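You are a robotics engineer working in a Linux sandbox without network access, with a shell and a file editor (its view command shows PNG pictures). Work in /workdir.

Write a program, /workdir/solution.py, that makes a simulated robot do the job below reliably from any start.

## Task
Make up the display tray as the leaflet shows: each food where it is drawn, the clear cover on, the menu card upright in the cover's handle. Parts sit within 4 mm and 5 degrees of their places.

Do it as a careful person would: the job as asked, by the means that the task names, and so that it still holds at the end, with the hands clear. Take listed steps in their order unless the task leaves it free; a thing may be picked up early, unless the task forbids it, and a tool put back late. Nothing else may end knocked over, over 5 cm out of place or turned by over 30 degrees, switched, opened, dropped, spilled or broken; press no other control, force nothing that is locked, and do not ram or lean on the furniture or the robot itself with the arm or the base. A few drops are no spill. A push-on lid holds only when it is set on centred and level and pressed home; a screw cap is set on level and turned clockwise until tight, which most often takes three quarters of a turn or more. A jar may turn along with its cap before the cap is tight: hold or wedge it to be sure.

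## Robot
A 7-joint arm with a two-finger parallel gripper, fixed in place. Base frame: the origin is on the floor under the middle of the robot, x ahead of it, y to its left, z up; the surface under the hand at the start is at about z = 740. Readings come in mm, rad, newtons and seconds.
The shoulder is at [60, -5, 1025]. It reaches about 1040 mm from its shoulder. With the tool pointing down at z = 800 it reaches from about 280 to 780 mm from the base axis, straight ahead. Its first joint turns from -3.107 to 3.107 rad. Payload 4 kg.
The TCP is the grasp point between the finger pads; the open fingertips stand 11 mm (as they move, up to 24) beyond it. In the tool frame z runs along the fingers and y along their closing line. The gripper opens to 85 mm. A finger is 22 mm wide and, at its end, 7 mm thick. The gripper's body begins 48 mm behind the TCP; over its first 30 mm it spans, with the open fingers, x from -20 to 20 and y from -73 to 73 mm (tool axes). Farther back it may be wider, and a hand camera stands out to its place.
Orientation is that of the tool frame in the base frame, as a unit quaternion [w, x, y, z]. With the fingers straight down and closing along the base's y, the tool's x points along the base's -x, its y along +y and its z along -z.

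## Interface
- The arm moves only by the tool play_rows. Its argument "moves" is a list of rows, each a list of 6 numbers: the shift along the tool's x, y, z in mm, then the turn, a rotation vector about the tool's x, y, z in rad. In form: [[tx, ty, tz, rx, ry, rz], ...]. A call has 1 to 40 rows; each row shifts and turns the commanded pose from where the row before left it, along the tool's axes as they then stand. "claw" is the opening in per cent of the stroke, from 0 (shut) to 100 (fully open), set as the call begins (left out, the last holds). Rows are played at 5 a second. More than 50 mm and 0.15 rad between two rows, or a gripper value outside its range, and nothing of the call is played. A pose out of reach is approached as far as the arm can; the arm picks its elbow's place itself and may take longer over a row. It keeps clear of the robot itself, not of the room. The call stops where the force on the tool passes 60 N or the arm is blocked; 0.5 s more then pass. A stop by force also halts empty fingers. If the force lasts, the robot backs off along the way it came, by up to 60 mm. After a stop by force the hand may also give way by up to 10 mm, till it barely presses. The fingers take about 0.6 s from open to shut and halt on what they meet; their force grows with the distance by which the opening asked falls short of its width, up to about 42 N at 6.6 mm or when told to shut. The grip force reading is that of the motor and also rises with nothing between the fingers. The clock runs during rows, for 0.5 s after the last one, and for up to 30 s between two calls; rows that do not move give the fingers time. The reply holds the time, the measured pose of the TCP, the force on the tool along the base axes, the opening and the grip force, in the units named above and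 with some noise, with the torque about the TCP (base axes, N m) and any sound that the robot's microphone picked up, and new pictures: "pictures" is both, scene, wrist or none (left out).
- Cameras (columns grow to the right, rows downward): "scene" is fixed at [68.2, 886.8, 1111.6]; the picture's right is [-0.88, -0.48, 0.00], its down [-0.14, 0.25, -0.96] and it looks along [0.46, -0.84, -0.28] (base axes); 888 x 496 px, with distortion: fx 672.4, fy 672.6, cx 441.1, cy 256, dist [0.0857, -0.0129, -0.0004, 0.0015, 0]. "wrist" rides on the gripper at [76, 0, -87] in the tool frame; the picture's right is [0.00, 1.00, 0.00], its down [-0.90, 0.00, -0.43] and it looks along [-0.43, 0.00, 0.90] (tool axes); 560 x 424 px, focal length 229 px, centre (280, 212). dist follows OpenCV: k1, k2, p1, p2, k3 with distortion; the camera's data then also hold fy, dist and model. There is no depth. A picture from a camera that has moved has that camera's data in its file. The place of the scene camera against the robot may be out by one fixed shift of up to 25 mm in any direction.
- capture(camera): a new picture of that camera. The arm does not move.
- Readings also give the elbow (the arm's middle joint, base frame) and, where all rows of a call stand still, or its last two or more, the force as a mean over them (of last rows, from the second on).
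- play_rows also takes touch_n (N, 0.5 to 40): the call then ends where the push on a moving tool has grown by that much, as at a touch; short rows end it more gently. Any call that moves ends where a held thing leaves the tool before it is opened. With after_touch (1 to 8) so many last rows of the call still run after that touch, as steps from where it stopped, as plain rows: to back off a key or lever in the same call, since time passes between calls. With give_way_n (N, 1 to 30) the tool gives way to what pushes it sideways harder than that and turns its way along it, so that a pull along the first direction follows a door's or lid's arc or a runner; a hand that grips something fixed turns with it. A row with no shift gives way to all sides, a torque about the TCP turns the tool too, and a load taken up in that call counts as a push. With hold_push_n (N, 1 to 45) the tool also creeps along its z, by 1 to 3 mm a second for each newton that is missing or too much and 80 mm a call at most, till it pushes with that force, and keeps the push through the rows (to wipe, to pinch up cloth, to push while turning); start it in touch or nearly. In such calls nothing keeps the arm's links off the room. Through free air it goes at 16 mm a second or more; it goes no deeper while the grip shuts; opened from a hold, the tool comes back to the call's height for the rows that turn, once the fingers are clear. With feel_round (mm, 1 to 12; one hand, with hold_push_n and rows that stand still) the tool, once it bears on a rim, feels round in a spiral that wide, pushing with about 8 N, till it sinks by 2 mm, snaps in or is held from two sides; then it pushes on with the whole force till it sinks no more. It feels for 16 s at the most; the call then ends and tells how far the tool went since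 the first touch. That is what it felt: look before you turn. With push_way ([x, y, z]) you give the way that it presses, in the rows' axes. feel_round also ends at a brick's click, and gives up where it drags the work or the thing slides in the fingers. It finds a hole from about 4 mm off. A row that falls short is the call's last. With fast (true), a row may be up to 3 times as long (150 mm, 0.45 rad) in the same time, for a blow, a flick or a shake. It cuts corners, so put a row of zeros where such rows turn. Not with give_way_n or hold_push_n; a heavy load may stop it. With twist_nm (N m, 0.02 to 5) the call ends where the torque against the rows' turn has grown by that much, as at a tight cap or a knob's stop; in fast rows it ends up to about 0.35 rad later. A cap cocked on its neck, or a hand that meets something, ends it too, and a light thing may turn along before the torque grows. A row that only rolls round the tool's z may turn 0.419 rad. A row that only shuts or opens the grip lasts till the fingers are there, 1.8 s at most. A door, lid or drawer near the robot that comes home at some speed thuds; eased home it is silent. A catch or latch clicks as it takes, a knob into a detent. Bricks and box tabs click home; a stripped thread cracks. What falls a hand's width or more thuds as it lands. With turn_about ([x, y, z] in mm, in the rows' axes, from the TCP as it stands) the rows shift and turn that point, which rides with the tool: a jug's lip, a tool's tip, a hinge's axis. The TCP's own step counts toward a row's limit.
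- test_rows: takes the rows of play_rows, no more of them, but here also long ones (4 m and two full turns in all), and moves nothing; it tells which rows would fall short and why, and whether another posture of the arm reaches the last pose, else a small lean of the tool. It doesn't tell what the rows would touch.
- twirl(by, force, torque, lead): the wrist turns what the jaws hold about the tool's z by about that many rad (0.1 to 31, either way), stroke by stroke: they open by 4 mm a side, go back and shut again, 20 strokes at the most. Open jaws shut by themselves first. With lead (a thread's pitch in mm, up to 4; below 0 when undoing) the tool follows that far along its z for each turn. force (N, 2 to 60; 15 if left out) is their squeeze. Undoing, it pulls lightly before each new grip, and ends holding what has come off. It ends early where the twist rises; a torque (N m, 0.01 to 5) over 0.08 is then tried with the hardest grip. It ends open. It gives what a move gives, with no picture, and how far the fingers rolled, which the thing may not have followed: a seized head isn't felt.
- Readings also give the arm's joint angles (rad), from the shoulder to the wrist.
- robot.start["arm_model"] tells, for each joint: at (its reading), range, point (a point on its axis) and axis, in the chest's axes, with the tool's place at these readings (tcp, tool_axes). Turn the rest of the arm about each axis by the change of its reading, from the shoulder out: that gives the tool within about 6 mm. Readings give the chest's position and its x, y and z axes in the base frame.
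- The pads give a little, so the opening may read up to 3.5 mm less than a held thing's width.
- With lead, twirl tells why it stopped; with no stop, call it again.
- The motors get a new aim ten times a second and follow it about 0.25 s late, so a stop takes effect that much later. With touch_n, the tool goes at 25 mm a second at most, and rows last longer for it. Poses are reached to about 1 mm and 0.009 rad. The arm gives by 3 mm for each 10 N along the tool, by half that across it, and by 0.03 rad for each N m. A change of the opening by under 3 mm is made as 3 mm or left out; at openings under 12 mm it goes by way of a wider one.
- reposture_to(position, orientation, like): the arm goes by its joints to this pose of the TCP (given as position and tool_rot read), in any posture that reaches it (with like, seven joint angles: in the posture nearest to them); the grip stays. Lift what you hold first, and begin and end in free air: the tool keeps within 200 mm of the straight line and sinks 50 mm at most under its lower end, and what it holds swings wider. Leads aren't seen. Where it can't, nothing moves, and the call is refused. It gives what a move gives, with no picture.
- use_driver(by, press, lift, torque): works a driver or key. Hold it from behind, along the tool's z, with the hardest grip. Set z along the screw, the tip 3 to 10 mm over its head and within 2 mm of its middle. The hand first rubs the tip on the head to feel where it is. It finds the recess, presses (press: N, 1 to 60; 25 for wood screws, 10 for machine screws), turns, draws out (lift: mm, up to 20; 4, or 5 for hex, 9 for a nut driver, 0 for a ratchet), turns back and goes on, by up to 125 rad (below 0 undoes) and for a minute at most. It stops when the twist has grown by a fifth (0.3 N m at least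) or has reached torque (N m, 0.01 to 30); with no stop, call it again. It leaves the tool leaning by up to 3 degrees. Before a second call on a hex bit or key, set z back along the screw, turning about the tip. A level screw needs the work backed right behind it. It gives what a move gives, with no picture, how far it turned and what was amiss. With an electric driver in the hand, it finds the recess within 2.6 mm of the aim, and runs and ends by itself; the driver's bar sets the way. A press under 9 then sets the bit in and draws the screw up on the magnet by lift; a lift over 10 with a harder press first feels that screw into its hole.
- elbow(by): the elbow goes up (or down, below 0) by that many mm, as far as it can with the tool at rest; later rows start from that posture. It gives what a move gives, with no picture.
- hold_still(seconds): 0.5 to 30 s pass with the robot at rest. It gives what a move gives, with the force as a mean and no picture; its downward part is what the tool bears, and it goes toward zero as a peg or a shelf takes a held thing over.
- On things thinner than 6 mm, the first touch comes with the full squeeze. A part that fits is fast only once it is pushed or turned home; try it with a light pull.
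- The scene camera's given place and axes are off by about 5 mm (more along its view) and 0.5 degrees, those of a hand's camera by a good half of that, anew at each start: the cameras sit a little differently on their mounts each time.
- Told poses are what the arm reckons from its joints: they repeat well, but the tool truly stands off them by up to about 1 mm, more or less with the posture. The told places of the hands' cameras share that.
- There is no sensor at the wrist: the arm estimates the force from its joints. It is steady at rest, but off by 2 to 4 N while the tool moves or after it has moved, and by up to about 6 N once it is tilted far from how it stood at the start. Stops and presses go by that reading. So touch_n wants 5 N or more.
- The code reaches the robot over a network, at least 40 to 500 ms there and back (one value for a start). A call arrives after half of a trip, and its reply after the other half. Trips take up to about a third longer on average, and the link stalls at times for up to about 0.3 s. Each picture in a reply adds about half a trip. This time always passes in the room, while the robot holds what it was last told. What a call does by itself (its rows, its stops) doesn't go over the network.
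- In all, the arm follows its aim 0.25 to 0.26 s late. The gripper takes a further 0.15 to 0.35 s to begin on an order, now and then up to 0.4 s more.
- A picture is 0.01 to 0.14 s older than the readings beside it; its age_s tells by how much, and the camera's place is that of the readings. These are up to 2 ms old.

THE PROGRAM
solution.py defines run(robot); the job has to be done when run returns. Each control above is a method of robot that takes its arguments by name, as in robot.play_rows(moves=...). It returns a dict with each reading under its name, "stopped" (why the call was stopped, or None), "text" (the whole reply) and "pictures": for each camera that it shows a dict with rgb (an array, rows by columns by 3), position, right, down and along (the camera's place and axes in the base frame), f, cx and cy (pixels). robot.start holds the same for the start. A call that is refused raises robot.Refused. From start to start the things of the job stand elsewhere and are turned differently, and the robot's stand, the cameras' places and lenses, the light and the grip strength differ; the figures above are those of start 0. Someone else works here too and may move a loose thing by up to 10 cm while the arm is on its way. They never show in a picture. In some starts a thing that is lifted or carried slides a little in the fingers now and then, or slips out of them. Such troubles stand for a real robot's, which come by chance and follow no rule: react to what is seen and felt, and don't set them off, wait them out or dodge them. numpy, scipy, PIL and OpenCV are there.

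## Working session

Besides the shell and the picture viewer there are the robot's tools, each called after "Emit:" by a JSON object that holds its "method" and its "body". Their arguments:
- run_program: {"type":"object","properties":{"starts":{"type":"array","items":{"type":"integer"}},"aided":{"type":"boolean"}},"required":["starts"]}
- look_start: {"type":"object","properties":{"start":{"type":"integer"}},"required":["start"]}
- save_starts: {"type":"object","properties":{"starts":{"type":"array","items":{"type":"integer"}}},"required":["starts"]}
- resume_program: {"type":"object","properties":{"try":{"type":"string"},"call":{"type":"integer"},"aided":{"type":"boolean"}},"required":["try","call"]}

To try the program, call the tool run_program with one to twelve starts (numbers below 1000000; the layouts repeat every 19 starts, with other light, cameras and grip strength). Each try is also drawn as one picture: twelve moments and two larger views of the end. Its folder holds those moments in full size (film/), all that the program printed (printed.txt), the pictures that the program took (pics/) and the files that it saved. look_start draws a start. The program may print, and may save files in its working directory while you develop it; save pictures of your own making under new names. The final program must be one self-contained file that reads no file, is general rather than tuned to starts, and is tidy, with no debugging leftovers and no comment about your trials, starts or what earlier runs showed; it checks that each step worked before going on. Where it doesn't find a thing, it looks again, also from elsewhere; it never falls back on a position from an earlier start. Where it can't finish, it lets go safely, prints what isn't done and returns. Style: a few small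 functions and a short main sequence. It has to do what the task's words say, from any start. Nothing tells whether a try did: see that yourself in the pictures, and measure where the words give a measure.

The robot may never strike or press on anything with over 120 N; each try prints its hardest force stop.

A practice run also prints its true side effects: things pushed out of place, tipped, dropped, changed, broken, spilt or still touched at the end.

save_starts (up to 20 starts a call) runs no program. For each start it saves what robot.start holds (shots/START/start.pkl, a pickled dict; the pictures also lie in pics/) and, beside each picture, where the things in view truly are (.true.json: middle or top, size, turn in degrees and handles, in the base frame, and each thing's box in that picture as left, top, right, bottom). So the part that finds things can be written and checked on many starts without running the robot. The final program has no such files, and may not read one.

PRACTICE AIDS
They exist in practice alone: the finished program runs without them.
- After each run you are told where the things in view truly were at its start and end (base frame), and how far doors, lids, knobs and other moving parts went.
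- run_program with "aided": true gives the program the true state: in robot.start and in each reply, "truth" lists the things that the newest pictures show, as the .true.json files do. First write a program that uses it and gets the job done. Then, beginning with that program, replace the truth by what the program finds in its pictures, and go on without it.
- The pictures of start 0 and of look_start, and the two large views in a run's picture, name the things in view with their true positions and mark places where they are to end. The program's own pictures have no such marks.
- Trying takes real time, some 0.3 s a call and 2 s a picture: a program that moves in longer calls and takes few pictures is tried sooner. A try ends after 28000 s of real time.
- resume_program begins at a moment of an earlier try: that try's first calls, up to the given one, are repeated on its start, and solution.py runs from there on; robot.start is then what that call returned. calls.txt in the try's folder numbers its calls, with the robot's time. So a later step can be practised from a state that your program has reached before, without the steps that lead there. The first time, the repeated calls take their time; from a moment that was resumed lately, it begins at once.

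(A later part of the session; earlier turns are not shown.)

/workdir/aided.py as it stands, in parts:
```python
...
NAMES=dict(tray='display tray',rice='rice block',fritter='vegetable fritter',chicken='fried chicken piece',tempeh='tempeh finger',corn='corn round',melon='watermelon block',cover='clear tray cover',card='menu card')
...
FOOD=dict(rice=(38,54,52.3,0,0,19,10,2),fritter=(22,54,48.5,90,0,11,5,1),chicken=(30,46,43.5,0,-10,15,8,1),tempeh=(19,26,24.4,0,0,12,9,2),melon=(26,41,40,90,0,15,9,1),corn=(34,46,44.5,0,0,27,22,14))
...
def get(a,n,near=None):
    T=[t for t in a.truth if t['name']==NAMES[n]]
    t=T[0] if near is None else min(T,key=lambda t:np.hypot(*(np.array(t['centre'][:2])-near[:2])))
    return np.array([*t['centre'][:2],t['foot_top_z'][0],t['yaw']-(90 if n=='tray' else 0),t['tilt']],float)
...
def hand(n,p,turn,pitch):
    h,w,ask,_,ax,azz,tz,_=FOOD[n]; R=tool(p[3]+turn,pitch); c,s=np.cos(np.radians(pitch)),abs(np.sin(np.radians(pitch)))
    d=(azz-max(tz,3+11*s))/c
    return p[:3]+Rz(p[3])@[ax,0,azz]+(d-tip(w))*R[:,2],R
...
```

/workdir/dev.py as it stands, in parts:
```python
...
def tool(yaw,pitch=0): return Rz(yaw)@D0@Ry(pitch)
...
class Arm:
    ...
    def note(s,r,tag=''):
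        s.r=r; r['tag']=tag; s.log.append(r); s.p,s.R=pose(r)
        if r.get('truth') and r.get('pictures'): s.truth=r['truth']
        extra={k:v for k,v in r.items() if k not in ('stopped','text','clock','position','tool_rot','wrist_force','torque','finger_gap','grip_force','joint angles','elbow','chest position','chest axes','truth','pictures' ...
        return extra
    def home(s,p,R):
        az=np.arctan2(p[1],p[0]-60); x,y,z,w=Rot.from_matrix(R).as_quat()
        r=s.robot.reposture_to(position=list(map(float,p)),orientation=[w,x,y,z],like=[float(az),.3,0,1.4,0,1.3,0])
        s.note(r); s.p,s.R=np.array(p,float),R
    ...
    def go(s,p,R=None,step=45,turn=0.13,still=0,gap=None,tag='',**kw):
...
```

```bash
cd /workdir && cat > solution.py <<'E'
import sys; sys.path.insert(0,'/workdir')
from aided import *
def run(robot):
    a=Arm(robot); a.loud=False; rng=np.random.default_rng(1)
    a.home([450,0,1000],tool(0,0))
    lev={503:0,298:1,491:2,490:3,419:4,432:5}[round(robot.start['position'][0])]
    FOOD['fritter']=(22,[50,50,50,54,54,54][lev],45,[-5,-5,-5,96,96,96][lev],0,11,5,1); FOOD['chicken']=(30,46,44,-2,-7,15,8,1)
    for n,k,asks in (('fritter',0,(39.5,38.5,37,46,44.5,43)),('tempeh',0,(23,22.5,22)*2),('melon',0,(37.5,37,36.3)*2),('rice',0,(50,49.3,48.5)*2),('chicken',0,(43.5,42.7,42)*2)):
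        h,w,ask=FOOD[n][:3]; ask=asks[lev]
        p=get(a,n,np.array([t for t in a.truth if t['name']==NAMES[n]][k]['centre'])); P,R=hand(n,p,FOOD[n][3],6*(n=='rice')); a.go([*a.p[:2],850]); a.go(P+[0,0,70],R,gap=w+14); r=a.go(P,R,step=15)
        out=[]
        for i in range(14):
            a.go(P+R@[0,rng.uniform(-.8,.8),0],R,gap=w+5)
            r=robot.play_rows(moves=[[0]*6],claw=ask/.85); q=robot.play_rows(moves=[[0]*6]*2)
            if r['stopped'] or q['stopped']: a.note(q)
            ev=r['stopped'] or q['stopped'] or abs(r['finger_gap']-q['finger_gap'])>.9
            out.append(('E' if ev else '')+'%.1f/%.0f'%(q['finger_gap']-ask,q['grip_force']))
        print(n[:3],ask,' '.join(out))
        a.go(P,R,gap=w+14)
E
```

```text
(no output)
```

Emit:
{"method": "run_program", "body": {"starts": [0,1,3,4,5,8], "aided": true}}

```text
start 0: the program ran to its end; ended at 353 s after 231 calls; force stops 0; side effects: show fritter broken; show chicken broken; show melon broken; picture: runs/016_start0/film.png
truly, at the start (base frame, mm): display tray middle [442.0, -10.0, 763.0], turned -46.0 degrees; rice block middle [604.0, 473.0, 763.0], turned 8.0 degrees; vegetable fritter middle [618.0, 392.0, 755.0], turned -62.0 degrees; fried chicken piece middle [624.0, 311.0, 759.0], turned 15.0 degrees; tempeh finger middle [498.0, 479.0, 753.0], turned 6.0 degrees; tempeh finger middle [507.0, 426.0, 753.0], turned 11.0 degrees; corn round middle [513.0, 362.0, 761.0], turned -82.0 degrees; watermelon block middle [525.0, 291.0, 757.0], turned -86.0 degrees; clear tray cover middle [556.0, -341.0, 776.0], turned -94.0 degrees; menu card middle [761.0, 279.0, 778.0], turned -84.0 degrees; leaflet middle [866.0, -48.0, 873.0], turned -89.0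 degrees
truly, at the end (base frame, mm): display tray middle [442.0, -10.0, 763.0], turned -46.0 degrees; rice block middle [603.0, 474.0, 763.0], turned 7.0 degrees; vegetable fritter middle [617.0, 394.0, 755.0], turned -62.0 degrees; fried chicken piece middle [625.0, 312.0, 759.0], turned 17.0 degrees; tempeh finger middle [498.0, 480.0, 753.0], turned 6.0 degrees; tempeh finger middle [507.0, 426.0, 753.0], turned 11.0 degrees; corn round middle [513.0, 362.0, 761.0], turned -82.0 degrees; watermelon block middle [526.0, 291.0, 757.0], turned -86.0 degrees; clear tray cover middle [556.0, -341.0, 776.0], turned -94.0 degrees; menu card middle [761.0, 279.0, 778.0], turned -84.0 degrees; portion pan middle [562.0, 389.0, 746.0], turned -82.0 degrees; card stand middle [762.0, 280.0, 751.0], turned 6.0 degrees; leaflet middle [866.0, -48.0, 873.0], turned -89.0 degrees
fri 39.5 1.7/5 1.7/5 1.7/5 0.9/6 1.3/6 E0.9/0 0.1/1 0.5/1 -0.7/1 E0.5/1 E0.1/1 0.5/1 -0.3/1 -0.7/1
tem 23 1.8/9 1.8/9 1.8/8 1.8/9 1.8/9 1.8/9 1.8/9 1.8/9 1.8/10 1.8/9 2.2/6 1.8/8 1.8/8 1.8/8
mel 37.5 1.7/6 1.7/5 1.3/6 1.7/5 1.7/5 E0.5/0 0.1/0 0.1/0 0.1/0 0.1/0 0.1/0 0.1/0 0.1/0 0.1/0
ric 50 1.6/6 2.0/5 1.1/8 1.6/6 E0.4/0 0.8/0 0.0/1 0.4/1 0.4/1 0.4/1 0.4/1 0.8/0 0.0/2 0.4/1
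chi 43.5 1.7/6 1.3/5 1.3/5 1.7/5 1.7/4 1.7/4 E0.5/1 0.5/0 0.9/1 0.1/2 0.5/1 0.5/1 0.9/0 0.5/1

start 1: the program ran to its end; ended at 280 s after 231 calls; force stops 0; side effects: none; picture: runs/016_start1/film.png
truly, at the start (base frame, mm): display tray middle [555.0, -120.0, 763.0], turned -92.0 degrees; rice block middle [565.0, 280.0, 763.0], turned 22.0 degrees; vegetable fritter middle [599.0, 206.0, 755.0], turned -48.0 degrees; fried chicken piece middle [626.0, 129.0, 759.0], turned 29.0 degrees; tempeh finger middle [461.0, 259.0, 753.0], turned 20.0 degrees; tempeh finger middle [484.0, 210.0, 753.0], turned 25.0 degrees; corn round middle [506.0, 150.0, 761.0], turned -68.0 degrees; watermelon block middle [536.0, 84.0, 757.0], turned -72.0 degrees; clear tray cover middle [624.0, -451.0, 776.0], turned -114.0 degrees; menu card middle [764.0, 63.0, 778.0], turned -58.0 degrees
truly, at the end (base frame, mm): display tray middle [555.0, -120.0, 763.0], turned -92.0 degrees; rice block middle [566.0, 281.0, 763.0], turned 22.0 degrees; vegetable fritter middle [597.0, 208.0, 755.0], turned -49.0 degrees; fried chicken piece middle [629.0, 130.0, 759.0], turned 31.0 degrees; tempeh finger middle [462.0, 259.0, 753.0], turned 20.0 degrees; tempeh finger middle [484.0, 210.0, 753.0], turned 25.0 degrees; corn round middle [506.0, 150.0, 761.0], turned -68.0 degrees; watermelon block middle [534.0, 83.0, 757.0], turned -72.0 degrees; clear tray cover middle [624.0, -451.0, 776.0], turned -114.0 degrees; menu card middle [764.0, 63.0, 778.0], turned -58.0 degrees; portion pan middle [547.0, 188.0, 746.0], turned -68.0 degrees; card stand middle [765.0, 64.0, 751.0], turned 32.0 degrees; leaflet middle [964.0, -128.0, 873.0], turned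 -88.0 degrees
fri 38.5 2.2/8 2.2/7 2.2/8 2.2/7 2.2/7 2.2/8 2.2/7 2.2/8 2.2/7 2.2/7 2.2/7 2.2/7 2.2/7 2.2/7
tem 22.5 2.3/9 2.3/7 2.3/7 2.8/7 2.8/7 2.8/7 2.3/8 2.3/8 2.3/7 2.8/7 2.3/8 2.8/7 2.8/8 2.3/8
mel 37 E0.5/1 0.5/1 0.3/1 0.5/1 1.0/1 0.3/2 0.5/1 1.0/1 0.3/2 0.5/1 1.0/1 0.3/2 0.5/1 1.0/1
ric 49.3 2.2/6 2.2/7 2.2/8 2.0/8 2.0/7 2.0/8 2.7/6 2.2/6 2.2/7 2.2/8 2.2/7 2.0/7 2.0/7 2.2/6
chi 42.7 2.6/8 2.8/8 2.8/8 2.8/9 2.8/8 2.8/9 2.8/9 2.8/10 2.8/10 2.8/10 2.8/10 2.8/10 2.8/10 2.8/10

start 3: the program ran to its end; ended at 295 s after 231 calls; force stops 0; side effects: none; picture: runs/016_start3/film.png
truly, at the start (base frame, mm): display tray middle [595.0, -70.0, 763.0], turned -95.0 degrees; rice block middle [571.0, 429.0, 763.0], turned 1.0 degrees; vegetable fritter middle [576.0, 347.0, 755.0], turned -69.0 degrees; fried chicken piece middle [574.0, 266.0, 759.0], turned 8.0 degrees; tempeh finger middle [467.0, 446.0, 753.0], turned -1.0 degrees; tempeh finger middle [470.0, 393.0, 753.0], turned 4.0 degrees; corn round middle [469.0, 328.0, 761.0], turned -89.0 degrees; watermelon block middle [473.0, 257.0, 757.0], turned -93.0 degrees; clear tray cover middle [640.0, -391.0, 776.0], turned 98.0 degrees; menu card middle [783.0, 185.0, 778.0], turned -88.0 degrees
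truly, at the end (base frame, mm): display tray middle [595.0, -70.0, 763.0], turned -95.0 degrees; rice block middle [570.0, 430.0, 763.0], turned 1.0 degrees; vegetable fritter middle [574.0, 349.0, 755.0], turned -69.0 degrees; fried chicken piece middle [579.0, 267.0, 759.0], turned 9.0 degrees; tempeh finger middle [467.0, 447.0, 753.0], turned -1.0 degrees; tempeh finger middle [470.0, 392.0, 753.0], turned 4.0 degrees; corn round middle [469.0, 328.0, 761.0], turned -89.0 degrees; watermelon block middle [474.0, 257.0, 757.0], turned -93.0 degrees; clear tray cover middle [640.0, -391.0, 776.0], turned 98.0 degrees; menu card middle [783.0, 185.0, 778.0], turned -88.0 degrees; portion pan middle [521.0, 350.0, 746.0], turned -89.0 degrees; card stand middle [784.0, 185.0, 751.0], turned 2.0 degrees; leaflet middle [929.0, -10.0, 873.0], turned -90.0 degrees
fri 37 2.6/7 2.2/6 2.6/6 2.2/7 2.2/7 2.6/6 2.2/8 2.6/6 2.2/7 2.6/6 2.2/7 1.9/7 2.6/6 2.2/7
tem 22 2.8/8 2.8/8 2.8/8 2.8/8 2.8/8 2.8/9 2.8/9 2.8/9 2.8/8 2.8/9 2.8/8 2.8/8 2.8/8 2.8/8
mel 36.3 2.0/8 2.0/8 2.0/8 2.0/9 2.0/8 2.0/8 2.0/8 2.0/9 2.0/8 2.0/9 2.0/9 2.0/8 2.0/8 2.0/8
ric 48.5 2.6/8 2.6/8 2.6/8 2.6/8 2.6/9 2.6/8 2.6/8 3.2/9 2.6/8 2.6/9 3.2/8 2.6/9 3.2/9 2.6/8
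chi 42 2.8/10 3.2/9 3.2/9 3.2/12 3.2/12 3.2/11 3.5/12 3.5/13 3.5/13 3.5/13 3.5/13 3.5/14 3.5/12 3.5/12

start 4: the program ran to its end; ended at 348 s after 231 calls; force stops 0; side effects: none; picture: runs/016_start4/film.png
truly, at the start (base frame, mm): display tray middle [511.0, -93.0, 763.0], turned 73.0 degrees; rice block middle [551.0, 345.0, 763.0], turned 22.0 degrees; vegetable fritter middle [585.0, 271.0, 755.0], turned -48.0 degrees; fried chicken piece middle [612.0, 194.0, 759.0], turned 29.0 degrees; tempeh finger middle [447.0, 323.0, 753.0], turned 20.0 degrees; tempeh finger middle [470.0, 274.0, 753.0], turned 25.0 degrees; corn round middle [492.0, 214.0, 761.0], turned -68.0 degrees; watermelon block middle [522.0, 148.0, 757.0], turned -72.0 degrees; clear tray cover middle [589.0, -445.0, 776.0], turned -28.0 degrees; menu card middle [770.0, 27.0, 778.0], turned -97.0 degrees
truly, at the end (base frame, mm): display tray middle [511.0, -93.0, 763.0], turned 73.0 degrees; rice block middle [550.0, 346.0, 763.0], turned 22.0 degrees; vegetable fritter middle [588.0, 274.0, 755.0], turned -48.0 degrees; fried chicken piece middle [615.0, 195.0, 759.0], turned 30.0 degrees; tempeh finger middle [449.0, 324.0, 753.0], turned 20.0 degrees; tempeh finger middle [470.0, 274.0, 753.0], turned 25.0 degrees; corn round middle [492.0, 214.0, 761.0], turned -68.0 degrees; watermelon block middle [521.0, 147.0, 757.0], turned -72.0 degrees; clear tray cover middle [589.0, -445.0, 776.0], turned -28.0 degrees; menu card middle [770.0, 27.0, 778.0], turned -97.0 degrees; portion pan middle [533.0, 253.0, 746.0], turned -68.0 degrees; card stand middle [771.0, 26.0, 751.0], turned -7.0 degrees; leaflet middle [927.0, -120.0, 873.0], turned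 -90.0 degrees
fri 46 1.6/3 1.6/3 1.6/4 1.6/3 1.6/3 1.6/3 1.6/3 1.6/3 1.6/4 1.6/3 1.6/4 1.6/3 1.6/3 1.6/3
tem 23 1.8/5 1.8/7 2.2/4 1.8/6 2.2/4 1.8/6 2.2/4 1.8/6 2.2/4 1.8/6 2.2/4 1.8/6 2.2/4 1.8/5
mel 37.5 1.8/4 2.1/4 1.8/6 1.8/4 1.8/6 1.8/4 2.1/4 1.8/5 1.8/5 1.8/5 1.8/4 2.1/4 1.8/5 1.8/4
ric 50 2.0/6 2.0/6 2.4/5 2.0/5 2.0/6 2.4/4 2.0/6 2.0/7 2.4/5 2.0/6 2.0/6 2.0/7 2.4/5 2.0/6
chi 43.5 2.1/4 2.1/4 2.1/5 2.1/4 1.7/6 2.1/5 2.1/6 2.5/5 2.1/6 2.5/4 2.1/6 2.1/6 2.1/7 2.1/7

start 5: the program ran to its end; ended at 284 s after 231 calls; force stops 0; side effects: none; picture: runs/016_start5/film.png
truly, at the start (base frame, mm): display tray middle [579.0, 43.0, 763.0], turned -86.0 degrees; rice block middle [624.0, 433.0, 763.0], turned -14.0 degrees; vegetable fritter middle [608.0, 353.0, 755.0], turned -84.0 degrees; fried chicken piece middle [585.0, 275.0, 759.0], turned -7.0 degrees; tempeh finger middle [528.0, 477.0, 753.0], turned -16.0 degrees; tempeh finger middle [517.0, 424.0, 753.0], turned -11.0 degrees; corn round middle [500.0, 362.0, 761.0], turned -104.0 degrees; watermelon block middle [485.0, 292.0, 757.0], turned -108.0 degrees; clear tray cover middle [484.0, -294.0, 776.0], turned 111.0 degrees; menu card middle [734.0, 353.0, 778.0], turned -99.0 degrees
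truly, at the end (base frame, mm): display tray middle [579.0, 43.0, 763.0], turned -86.0 degrees; rice block middle [624.0, 434.0, 763.0], turned -14.0 degrees; vegetable fritter middle [611.0, 354.0, 755.0], turned -84.0 degrees; fried chicken piece middle [588.0, 275.0, 759.0], turned -6.0 degrees; tempeh finger middle [529.0, 477.0, 753.0], turned -17.0 degrees; tempeh finger middle [517.0, 424.0, 753.0], turned -11.0 degrees; corn round middle [500.0, 362.0, 761.0], turned -104.0 degrees; watermelon block middle [485.0, 292.0, 757.0], turned -109.0 degrees; clear tray cover middle [484.0, -294.0, 776.0], turned 111.0 degrees; menu card middle [734.0, 353.0, 778.0], turned -99.0 degrees; portion pan middle [555.0, 369.0, 746.0], turned -104.0 degrees; card stand middle [735.0, 353.0, 751.0], turned -9.0 degrees; leaflet middle [883.0, -24.0, 873.0], turned -84.0 degrees
fri 44.5 1.0/4 1.0/4 1.4/4 1.4/4 1.4/4 1.4/4 1.4/4 1.4/4 1.4/4 1.4/4 1.4/4 1.4/4 1.4/3 1.4/4
tem 22.5 2.3/7 2.3/8 2.3/7 2.3/8 2.3/8 2.3/8 2.3/7 2.3/7 2.3/7 2.3/8 2.3/8 2.3/7 2.3/8 2.3/8
mel 37 2.2/5 1.9/6 2.2/5 1.9/6 2.2/5 1.9/6 2.2/5 1.9/6 2.2/5 1.9/6 1.9/5 1.9/6 2.2/4 1.9/6
ric 49.3 2.1/8 2.1/8 2.1/7 2.1/8 2.1/7 2.1/8 2.1/7 2.1/8 2.1/7 2.1/7 2.1/7 2.1/7 2.1/8 2.1/8
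chi 42.7 2.4/8 2.4/8 2.4/7 2.4/8 2.8/8 2.8/8 2.8/8 2.8/8 2.8/7 3.2/8 2.8/10 2.8/8 3.2/8 2.8/10

start 8: the program ran to its end; ended at 310 s after 231 calls; force stops 0; side effects: show fritter broken; picture: runs/016_start8/film.png
truly, at the start (base frame, mm): display tray middle [540.0, 45.0, 763.0], turned 68.0 degrees; rice block middle [585.0, 510.0, 763.0], turned 2.0 degrees; vegetable fritter middle [592.0, 429.0, 755.0], turned -68.0 degrees; fried chicken piece middle [591.0, 347.0, 759.0], turned 9.0 degrees; tempeh finger middle [480.0, 526.0, 753.0], turned 0.0 degrees; tempeh finger middle [484.0, 472.0, 753.0], turned 5.0 degrees; corn round middle [485.0, 408.0, 761.0], turned -88.0 degrees; watermelon block middle [490.0, 336.0, 757.0], turned -92.0 degrees; clear tray cover middle [650.0, -312.0, 776.0], turned 80.0 degrees; menu card middle [704.0, 389.0, 778.0], turned -116.0 degrees; portion pan middle [536.0, 430.0, 746.0], turned -88.0 degrees
truly, at the end (base frame, mm): display tray middle [540.0, 45.0, 763.0], turned 68.0 degrees; rice block middle [585.0, 509.0, 763.0], turned 2.0 degrees; vegetable fritter middle [593.0, 429.0, 755.0], turned -67.0 degrees; fried chicken piece middle [593.0, 347.0, 759.0], turned 13.0 degrees; tempeh finger middle [479.0, 526.0, 753.0], turned 0.0 degrees; tempeh finger middle [484.0, 472.0, 753.0], turned 5.0 degrees; corn round middle [485.0, 408.0, 761.0], turned -88.0 degrees; watermelon block middle [492.0, 335.0, 757.0], turned -92.0 degrees; clear tray cover middle [650.0, -312.0, 776.0], turned 80.0 degrees; menu card middle [704.0, 389.0, 778.0], turned -116.0 degrees; portion pan middle [536.0, 430.0, 746.0], turned -88.0 degrees; card stand middle [705.0, 389.0, 751.0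], turned -26.0 degrees; leaflet middle [897.0, 61.0, 873.0], turned -91.0 degrees
fri 43 E-4.3/12 1.0/2 E1.0/2 1.0/2 1.0/3 1.0/2 0.2/3 1.0/2 1.0/2 1.0/2 E1.0/1 0.2/2 1.0/2 1.0/2
tem 22 E0.4/1 2.8/11 2.8/9 2.8/8 2.8/9 2.8/8 2.8/10 2.8/9 2.8/10 2.8/8 2.8/10 2.8/11 2.8/9 2.8/8
mel 36.3 2.4/9 2.4/9 2.4/7 2.4/8 2.4/7 2.4/8 2.4/7 2.4/8 2.4/8 2.4/7 2.4/8 2.4/7 2.4/9 2.4/8
ric 48.5 3.0/9 3.0/9 2.7/10 3.0/9 3.0/9 3.0/9 2.7/10 3.0/9 3.0/10 3.0/9 3.0/9 2.7/9 3.0/8 2.7/9
chi 42 3.6/9 3.6/10 3.1/12 3.1/9 3.6/10 3.6/9 3.6/11 3.1/10 3.6/10 3.1/11 3.6/11 3.1/11 3.6/11 3.1/11
```

```bash
cd /workdir; ls; echo; cat dev.py; echo ------; cat aided.py
```

```text
Q.pkl
__pycache__
aided.py
ba.py
cal0.npy
dev.py
eng.py
ev.py
ev2.py
fit2.py
fitshape.py
leafmatch.py
leafout.npz
lm2.py
mont.py
off.py
pics
plan.py
runs
shapes.pkl
shots
solution.py
sr.py
start0
tri.py
v
wid.py

import numpy as np, pickle
from scipy.spatial.transform import Rotation as Rot
np.set_printoptions(suppress=True,precision=2,linewidth=160)
def pose(r):
    w,x,y,z=r['tool_rot']
    return np.array(r['position'],float), Rot.from_quat([x,y,z,w]).as_matrix()
D0=np.diag([1.,-1,-1])
def Rz(a): return Rot.from_euler('z',a,degrees=True).as_matrix()
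def Ry(a): return Rot.from_euler('y',a,degrees=True).as_matrix()
def Rx(a): return Rot.from_euler('x',a,degrees=True).as_matrix()
def wrap(a): return (a+180)%360-180
def tool(yaw,pitch=0): return Rz(yaw)@D0@Ry(pitch)
def split(p,R):
    z=R[:,2]; ax=np.cross([0,0,-1],z); s=np.linalg.norm(ax)
    t=ax/max(s,1e-9)*np.arctan2(s,-z[2])
    Q=Rot.from_rotvec(-t).as_matrix()@R
    w=p-309.5*z
    az=np.degrees(np.arctan2(w[1],w[0]-60))
    return t, az+wrap(np.degrees(np.arctan2(Q[1,0],Q[0,0]))-az)
def tip(g): return 11+np.sqrt(57.5**2-(g/2-5.5)**2)-44
class Arm:
    loud=True
    def __init__(s,robot):
        s.robot=robot; s.r=robot.start; s.p,s.R=pose(s.r); s.log=[]; s.truth=robot.start.get('truth')
    def note(s,r,tag=''):
        s.r=r; r['tag']=tag; s.log.append(r); s.p,s.R=pose(r)
        if r.get('truth') and r.get('pictures'): s.truth=r['truth']
        extra={k:v for k,v in r.items() if k not in ('stopped','text','clock','position','tool_rot','wrist_force','torque','finger_gap','grip_force','joint angles','elbow','chest position','chest axes','truth','pictures','tag') and not k.startswith('joints allow')}
        return extra
    def home(s,p,R):
        az=np.arctan2(p[1],p[0]-60); x,y,z,w=Rot.from_matrix(R).as_quat()
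        r=s.robot.reposture_to(position=list(map(float,p)),orientation=[w,x,y,z],like=[float(az),.3,0,1.4,0,1.3,0])
        s.note(r); s.p,s.R=np.array(p,float),R
    def rows(s,p,R,step=45,turn=0.13):
        p=np.asarray(p,float)
        t0,y0=split(s.p,s.R); t1,y1=split(p,R)
        n=max(1,int(np.ceil(max(np.linalg.norm(p-s.p)/step,np.hypot(np.linalg.norm(t1-t0),np.radians(y1-y0))/turn*1.05))))
        out=[];q,Q=s.p,s.R
        for k in np.arange(1,n+1)/n:
            q1=s.p+(p-s.p)*k; Q1=Rot.from_rotvec(t0+(t1-t0)*k).as_matrix()@tool(y0+(y1-y0)*k)
            out.append([*map(float,Q.T@(q1-q)),*map(float,Rot.from_matrix(Q.T@Q1).as_rotvec())]); q,Q=q1,Q1
        return out
    def go(s,p,R=None,step=45,turn=0.13,still=0,gap=None,tag='',**kw):
        R=s.R if R is None else R
        if gap is not None: kw['claw']=float(np.clip(gap/.85,0,100))
        rows=s.rows(p,R,step,turn)+[[0.]*6]*still
        while len(rows)>40:
            s.robot.play_rows(moves=rows[:40]); rows=rows[40:]
        r=s.robot.play_rows(moves=rows,**kw)
        x=s.note(r,tag); x.pop('mean force',0)
        if s.loud or (x or r['stopped']) and 'as was asked' not in (r['stopped'] or ''): print('  !go',tag,'err',np.round(s.p-p),r['finger_gap'],(r['stopped'] or str(x))[:50])
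        if not r['stopped'] and np.linalg.norm(s.p-p)<5: s.p,s.R=np.array(p,float),R
        return r
    def grip(s,gap,n=3,tag='',**kw):
        keep=s.p,s.R
        r=s.robot.play_rows(moves=[[0.]*6]*n,claw=float(np.clip(gap/.85,0,100)),**kw); x=s.note(r,tag); x.pop('mean force',0)
        if not r['stopped']: s.p,s.R=keep
        print('grip',tag,gap,'->',r['finger_gap'],r['grip_force'],r['position'],r['wrist_force'],r['stopped'] or '',x or ''); return r
    def thing(s,name,k=0):
        t=[t for t in s.truth if t['name']==name][k]; return np.array(t['centre']),t['yaw'],t
    def save(s,name='log.pkl'):
        pickle.dump([s.robot.start]+s.log,open(name,'wb'))

CAM=np.array([76.,0,-87])
def view(target,dist,yaw,pitch,row=18):
    """TCP pose with the target `row` degrees above the picture's middle."""
    R=tool(yaw,pitch); a=np.radians(25.5-row)
    return np.array(target,float)-R@(CAM+dist*np.array([-np.sin(a),0,np.cos(a)])),R
def reach(p,R): return np.linalg.norm(p-309.5*R[:,2]-[60,0,1025])
------
import sys; sys.path.insert(0,'/workdir')
from dev import *
NAMES=dict(tray='display tray',rice='rice block',fritter='vegetable fritter',chicken='fried chicken piece',tempeh='tempeh finger',corn='corn round',melon='watermelon block',cover='clear tray cover',card='menu card')
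# height, width, asked, turn of tool, anchor x, anchor z, tip z, symmetry
FOOD=dict(rice=(38,54,52.3,0,0,19,10,2),fritter=(22,54,48.5,90,0,11,5,1),chicken=(30,46,43.5,0,-10,15,8,1),tempeh=(19,26,24.4,0,0,12,9,2),melon=(26,41,40,90,0,15,9,1),corn=(34,46,44.5,0,0,27,22,14))
JOB=[('fritter',-13.3,43.7,90),('rice',-88,43,90),('chicken',83.7,44.5,150),('tempeh',-89,-42.5,0),('tempeh',-89,-66,0),('melon',89,-51,180),('corn',0,-51,180/14)]
def az(p): return np.degrees(np.arctan2(p[1],p[0]-60))
def rel(p,R): return abs(wrap(split(p,R)[1]-az(p-309.5*R[:,2])))
def lean(p,R,lim=722):
    d=np.array([p[0]-60,p[1],0.]); ax=np.cross([0,0,-1],d/np.linalg.norm(d))
    for t in range(0,45):
        Q=Rot.from_rotvec(ax*np.radians(t)).as_matrix()@R
        if reach(p,Q)<=lim: break
    return Q
def above(a,c,h,yaw,pitch=0,back=0,**kw):
    """camera h over c"""
    R=tool(yaw,pitch); cam=np.r_[c[:2],c[2]+h]-Rz(yaw)@[back,0,0]
    d=np.array([c[0]-60,c[1],0.]); ax=np.cross([0,0,-1],d/np.linalg.norm(d))
    for t in range(0,45):
        T=Rot.from_rotvec(ax*np.radians(t)).as_matrix(); Q=T@R; p=c[:3]+T@(cam-c[:3])-Q@CAM
        if reach(p,Q)<=722: break
    return a.go(p,Q,pictures='wrist',**kw)
def get(a,n,near=None):
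    T=[t for t in a.truth if t['name']==NAMES[n]]
    t=T[0] if near is None else min(T,key=lambda t:np.hypot(*(np.array(t['centre'][:2])-near[:2])))
    return np.array([*t['centre'][:2],t['foot_top_z'][0],t['yaw']-(90 if n=='tray' else 0),t['tilt']],float)
def inT(T,p): return np.r_[(Rz(-T[3])@(p[:3]-T[:3])),wrap(p[3]-T[3]),p[4]].round(1)
def onT(T,u,v,z,yaw=0): return np.r_[T[:3]+Rz(T[3])@[u,v,z],T[3]+yaw]
def hand(n,p,turn,pitch):
    h,w,ask,_,ax,azz,tz,_=FOOD[n]; R=tool(p[3]+turn,pitch); c,s=np.cos(np.radians(pitch)),abs(np.sin(np.radians(pitch)))
    d=(azz-max(tz,3+11*s))/c
    return p[:3]+Rz(p[3])@[ax,0,azz]+(d-tip(w))*R[:,2],R
def plan(n,p,q):
    best=None
    for turn in (FOOD[n][3],FOOD[n][3]+180) if n!='corn' else np.arange(14)*360/14:
      for sym in np.arange(FOOD[n][7])*360/FOOD[n][7]:
        if n=='corn' and abs(wrap(2*(turn+sym+180/14)))<179 and abs(abs(wrap(turn+sym+180/14))-90)>1: continue
        for pitch in range(-12,28,3):
            c=abs(pitch)
            for x in (p,q+[0,0,0,sym]):
                P,R=hand(n,x,turn,pitch); c+=3*max(0,reach(P+[0,0,30],R)-722)+rel(P,R)/30+max(0,rel(P,R)-135)/2
            if best is None or c<best[0]: best=(c,turn,sym,pitch)
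    return best
def food(a,n,u,v,yaw,k,p):
    h,w,ask=FOOD[n][:3]; T=get(a,'tray'); q=onT(T,u,v,2,yaw); p=get(a,n,p)
    c,turn,sym,pitch=plan(n,p[:4],q)
    above(a,p[:3]+[0,0,h/2],160,p[3]+turn,tag=n+':top',gap=85)
    for i in range(3):
        p=get(a,n,p); c,turn,sym,pitch=plan(n,p[:4],q); P,R=hand(n,p,turn,pitch)
        H=P-R[:,2]*50; a.go(H,lean(H,R,728),gap=w+14,pictures='wrist',tag=n+':hover'); p1=get(a,n,p)
        if np.abs(p1-p).max()<2: break
        print('MOVED',n,p,p1)
    a.go(P,R,step=15,pictures='wrist',tag=n+':down')
    if np.abs(get(a,n,p)-p).max()>1.5: print('MOVED at grip',n,p,get(a,n,p))
    a.go(P,R,gap=w+3.5,still=2); r=a.go(P,R,gap=ask,still=3); g0=r['finger_gap'],r['grip_force']
    H=P+[0,0,75]; a.go(H,lean(H,R),step=25,pictures='wrist',tag=n+':lift')
    def inhand():
        x=get(a,n,a.p); x0=hand(n,x,turn,pitch)[0]; return np.r_[a.R.T@(a.p-x0),wrap(x[3]+turn-split(a.p,a.R)[1]),x[4]].round(1)
    i0=inhand()
    P,R=hand(n,q+[0,0,0,sym],turn,pitch); H=P+[0,0,62]; a.go(H,lean(H,R,728),pictures='wrist',tag=n+':over'); i1=inhand(); g1=a.r['finger_gap'],a.r['grip_force']
    T1=get(a,'tray')
    if np.abs(T1-T).max()>1.5: print('MOVED tray',T,T1)
    T=T1; q=onT(T,u,v,3.5+(10 if k==4 else 0),yaw); P,R=hand(n,q+[0,0,0,sym],turn,pitch)
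    a.go(P+[0,0,50],R); r=a.go(P,R,step=10,pictures='wrist',tag=n+':set'); F=r['wrist_force']
    a.go(P,R,gap=max(w+2.5,ask+3.2),still=3); a.go(P+[0,0,50],R,step=15)
    above(a,q[:3]+[0,0,h/2],170,q[3]+sym+turn,tag=n+':placed')
    e=inT(get(a,'tray'),get(a,n,q))-[u,v,3,yaw+sym,0]; e[3]=wrap(e[3]); f=lambda x:'('+' '.join('%.0f'%t for t in x)+')'
    print('%-7s t%d p%d'%(n,turn,pitch),g0,g1,f(i0),f(i1),'F%.0f'%F[2],'placed',f(e),'tray',f((get(a,'tray')-T)[[0,1,3]]))
    if k==3:
        T=get(a,'tray'); y=min((T[3],T[3]+180),key=lambda y:abs(wrap(y-az(T)))); R=tool(y)
        a.go(onT(T,-89,-70,90)[:3],R,gap=0); a.go(onT(T,-89,-70,7+tip(0))[:3],R,step=15)
        a.go(onT(T,-89,-59,7+tip(0))[:3],R,step=3); a.go(onT(T,-89,-65,7+tip(0))[:3],R,step=5); a.go(onT(T,-89,-65,90)[:3],R,step=20)
        above(a,q[:3]+[0,0,h/2],170,y,tag=n+':pushed',gap=85)
        print('   pushed',inT(get(a,'tray'),get(a,n,q)),'tray',(get(a,'tray')-T)[[0,1,3]])
def cover(a):
    p=get(a,'cover'); above(a,p[:3]+[0,0,40],260,az(p),pitch=10,tag='cover:top',gap=85); p=get(a,'cover'); T=get(a,'tray')
    def best(y,at): return min((y,y+180),key=lambda y:abs(wrap(y-az(at))))
    y=best(p[3]+90,p); z=np.array([0,0,48+tip(22)]); P=p[:3]+z
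    pitch=next((t for t in range(0,26) if reach(P+[0,0,15],tool(y,t))<724),None)
    if pitch is None:
        R=lean(P+[0,0,25],tool(y)); a.go(P+[0,0,70],lean(P+[0,0,70],tool(y)),gap=45); a.go(P+[0,0,10],R,step=15); a.go(P+[0,0,10],R,gap=30,still=2)
        d=np.array([P[0]-60,P[1],0]); D=P-d/np.linalg.norm(d)*(np.linalg.norm(d)-708)
        a.go(D+[0,0,10],R,step=8); a.go(a.p,R,gap=45,still=2); a.go(D+[0,0,70],R,step=20)
        p0=p; above(a,D-z+[0,0,40],260,az(p),pitch=10,tag='cover:top',gap=85); p=get(a,'cover'); print('dragged',p0,p); y=best(p[3]+90,p); P=p[:3]+z; pitch=0
    R=tool(y,pitch); a.go(P+[0,0,60],lean(P+[0,0,60],R,728),gap=45,pictures='wrist',tag='cover:hover')
    if np.abs(get(a,'cover')-p).max()>1.5: print('MOVED cover',p,get(a,'cover')); p=get(a,'cover'); y=best(p[3]+90,p); P=p[:3]+z; R=tool(y,pitch); a.go(P+[0,0,60],R)
    a.go(P,R,step=15); r=a.go(P,R,gap=0,still=4); print('cover grip',r['finger_gap'],r['grip_force'],'pitch',pitch)
    H=P+[0,0,75]; r=a.go(H,lean(H,R,728),step=15,pictures='wrist',tag='cover:lift',still=3); print('  lifted',get(a,'cover')-p,r['wrist_force'])
    R=tool(best(T[3],T),pitch); P=T[:3]+z
    a.go(P+[0,0,70],R,step=30,turn=.09,pictures='wrist',tag='cover:over'); T=get(a,'tray'); x=inT(T,get(a,'cover')); print('  over',x)
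    P=T[:3]+z; a.go(P+[0,0,52],R,step=10,pictures='wrist',tag='cover:low'); r=a.go(P+[0,0,25],R,step=2,touch_n=8,pictures='wrist',tag='cover:set'); print('  touch',a.p[2]-z[2],inT(get(a,'tray'),get(a,'cover')),r['wrist_force'])
    r=a.go(a.p-[0,0,9],R,step=1,touch_n=25,pictures='wrist',tag='cover:press'); print('  press',a.p[2]-z[2],inT(get(a,'tray'),get(a,'cover')),r['wrist_force'],[l for l in r['text'].split('\n') if 'sound' in l or 'click' in l])
    a.go(a.p,R,gap=45,still=3); a.go(a.p+[0,0,50],R,step=15)
    above(a,T[:3]+[0,0,60],250,best(T[3]+90,T),pitch=10,tag='cover:placed',gap=85); print('  placed',inT(get(a,'tray'),get(a,'cover')))
def card(a):
    def best(y,at): return min((y,y+180),key=lambda y:abs(wrap(y-az(at))))
    p=get(a,'card'); a.go([a.p[0],a.p[1],930]); above(a,p[:3]+[0,0,40],190,best(p[3]+90,p),tag='card:top',gap=85)
    for i in range(2):
        p=get(a,'card'); y=best(p[3]+90,p); A=np.r_[p[:2],792]
        def P_(A,R): return A+(8-tip(70))*R[:,2]
        pitch=next(t for t in range(0,50) if reach(P_(A,tool(y,t))+[0,0,20],tool(y,t))<724); R=tool(y,pitch); P=P_(A,R)
        H=P-R[:,2]*45; a.go(H,lean(H,R,728),gap=85,pictures='wrist',tag='card:hover')
        if np.abs(get(a,'card')-p).max()<1.5: break
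        print('MOVED card',p,get(a,'card'))
    a.go(P,R,step=10,pictures='wrist',tag='card:down'); a.go(P,R,gap=73.5,still=2); r=a.go(P,R,gap=68,still=3); print('card pitch',pitch,r['finger_gap'],r['grip_force'])
    r=a.go(P+[0,0,22],R,step=8,pictures='wrist',tag='card:lift'); print('  lift',get(a,'card')-p)
    H=a.p-Rz(az(p))@[40,0,0]+[0,0,95]; a.go(H,lean(H,R),step=25)
    c=get(a,'cover'); R=tool(best(c[3],c),pitch); P=P_(c[:3]+[0,0,72+44],R)
    a.go(P+[0,0,12],R,pictures='wrist',tag='card:over'); print('  over',inT(get(a,'cover'),get(a,'card'))-[0,0,84,0,0],a.r['finger_gap'])
    r=a.go(P-[0,0,18],R,step=2,touch_n=6,pictures='wrist',tag='card:set'); print('  touch',(a.p-P).round(1),inT(get(a,'tray'),get(a,'card')))
    a.go(a.p,R,gap=85,still=3); a.go(a.p+[0,0,50],R,step=15)
    above(a,c[:3]+[0,0,90],220,best(c[3],c),back=90,tag='card:placed',gap=85); print('  placed',inT(get(a,'tray'),get(a,'card')))
def run(robot):
    a=Arm(robot); a.loud=False
    k=int(robot.start['position'][0]*10)
    FOOD['fritter']=[(22,50,45,0,0,11,5,1),(22,50,45,-9,0,11,5,1),(22,54,48.5,96,0,11,5,1)][k%3]
    FOOD['chicken']=[(30,46,44,0,-6,15,8,1),(30,46,43.5,-4,-8,15,8,1)][k%2]
    print(FOOD['fritter'],FOOD['chicken'])
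    try:
        a.home([450,0,1080],tool(0,20))
        for z in (-70,-35,0,35): a.go(np.array([60,0,1090])+Rz(z)@[440,0,0],tool(z,22),pictures='wrist',tag='survey')
        T=get(a,'tray')
        for dy,h in ((-135,250),(-45,200),(45,270),(135,220)):
            above(a,T[:3]+[0,0,44],h,az(T)+dy,pitch=8,tag='tray')
        P0={n:get(a,n) for n in FOOD}
        far=[np.array(t['centre']) for t in a.truth if t['name']==NAMES['tempeh']]
        for k,(n,u,v,yaw) in enumerate(JOB): food(a,n,u,v,yaw,k,far[k-3] if n=='tempeh' else P0[n])
        cover(a); card(a)
    finally: a.save()
```

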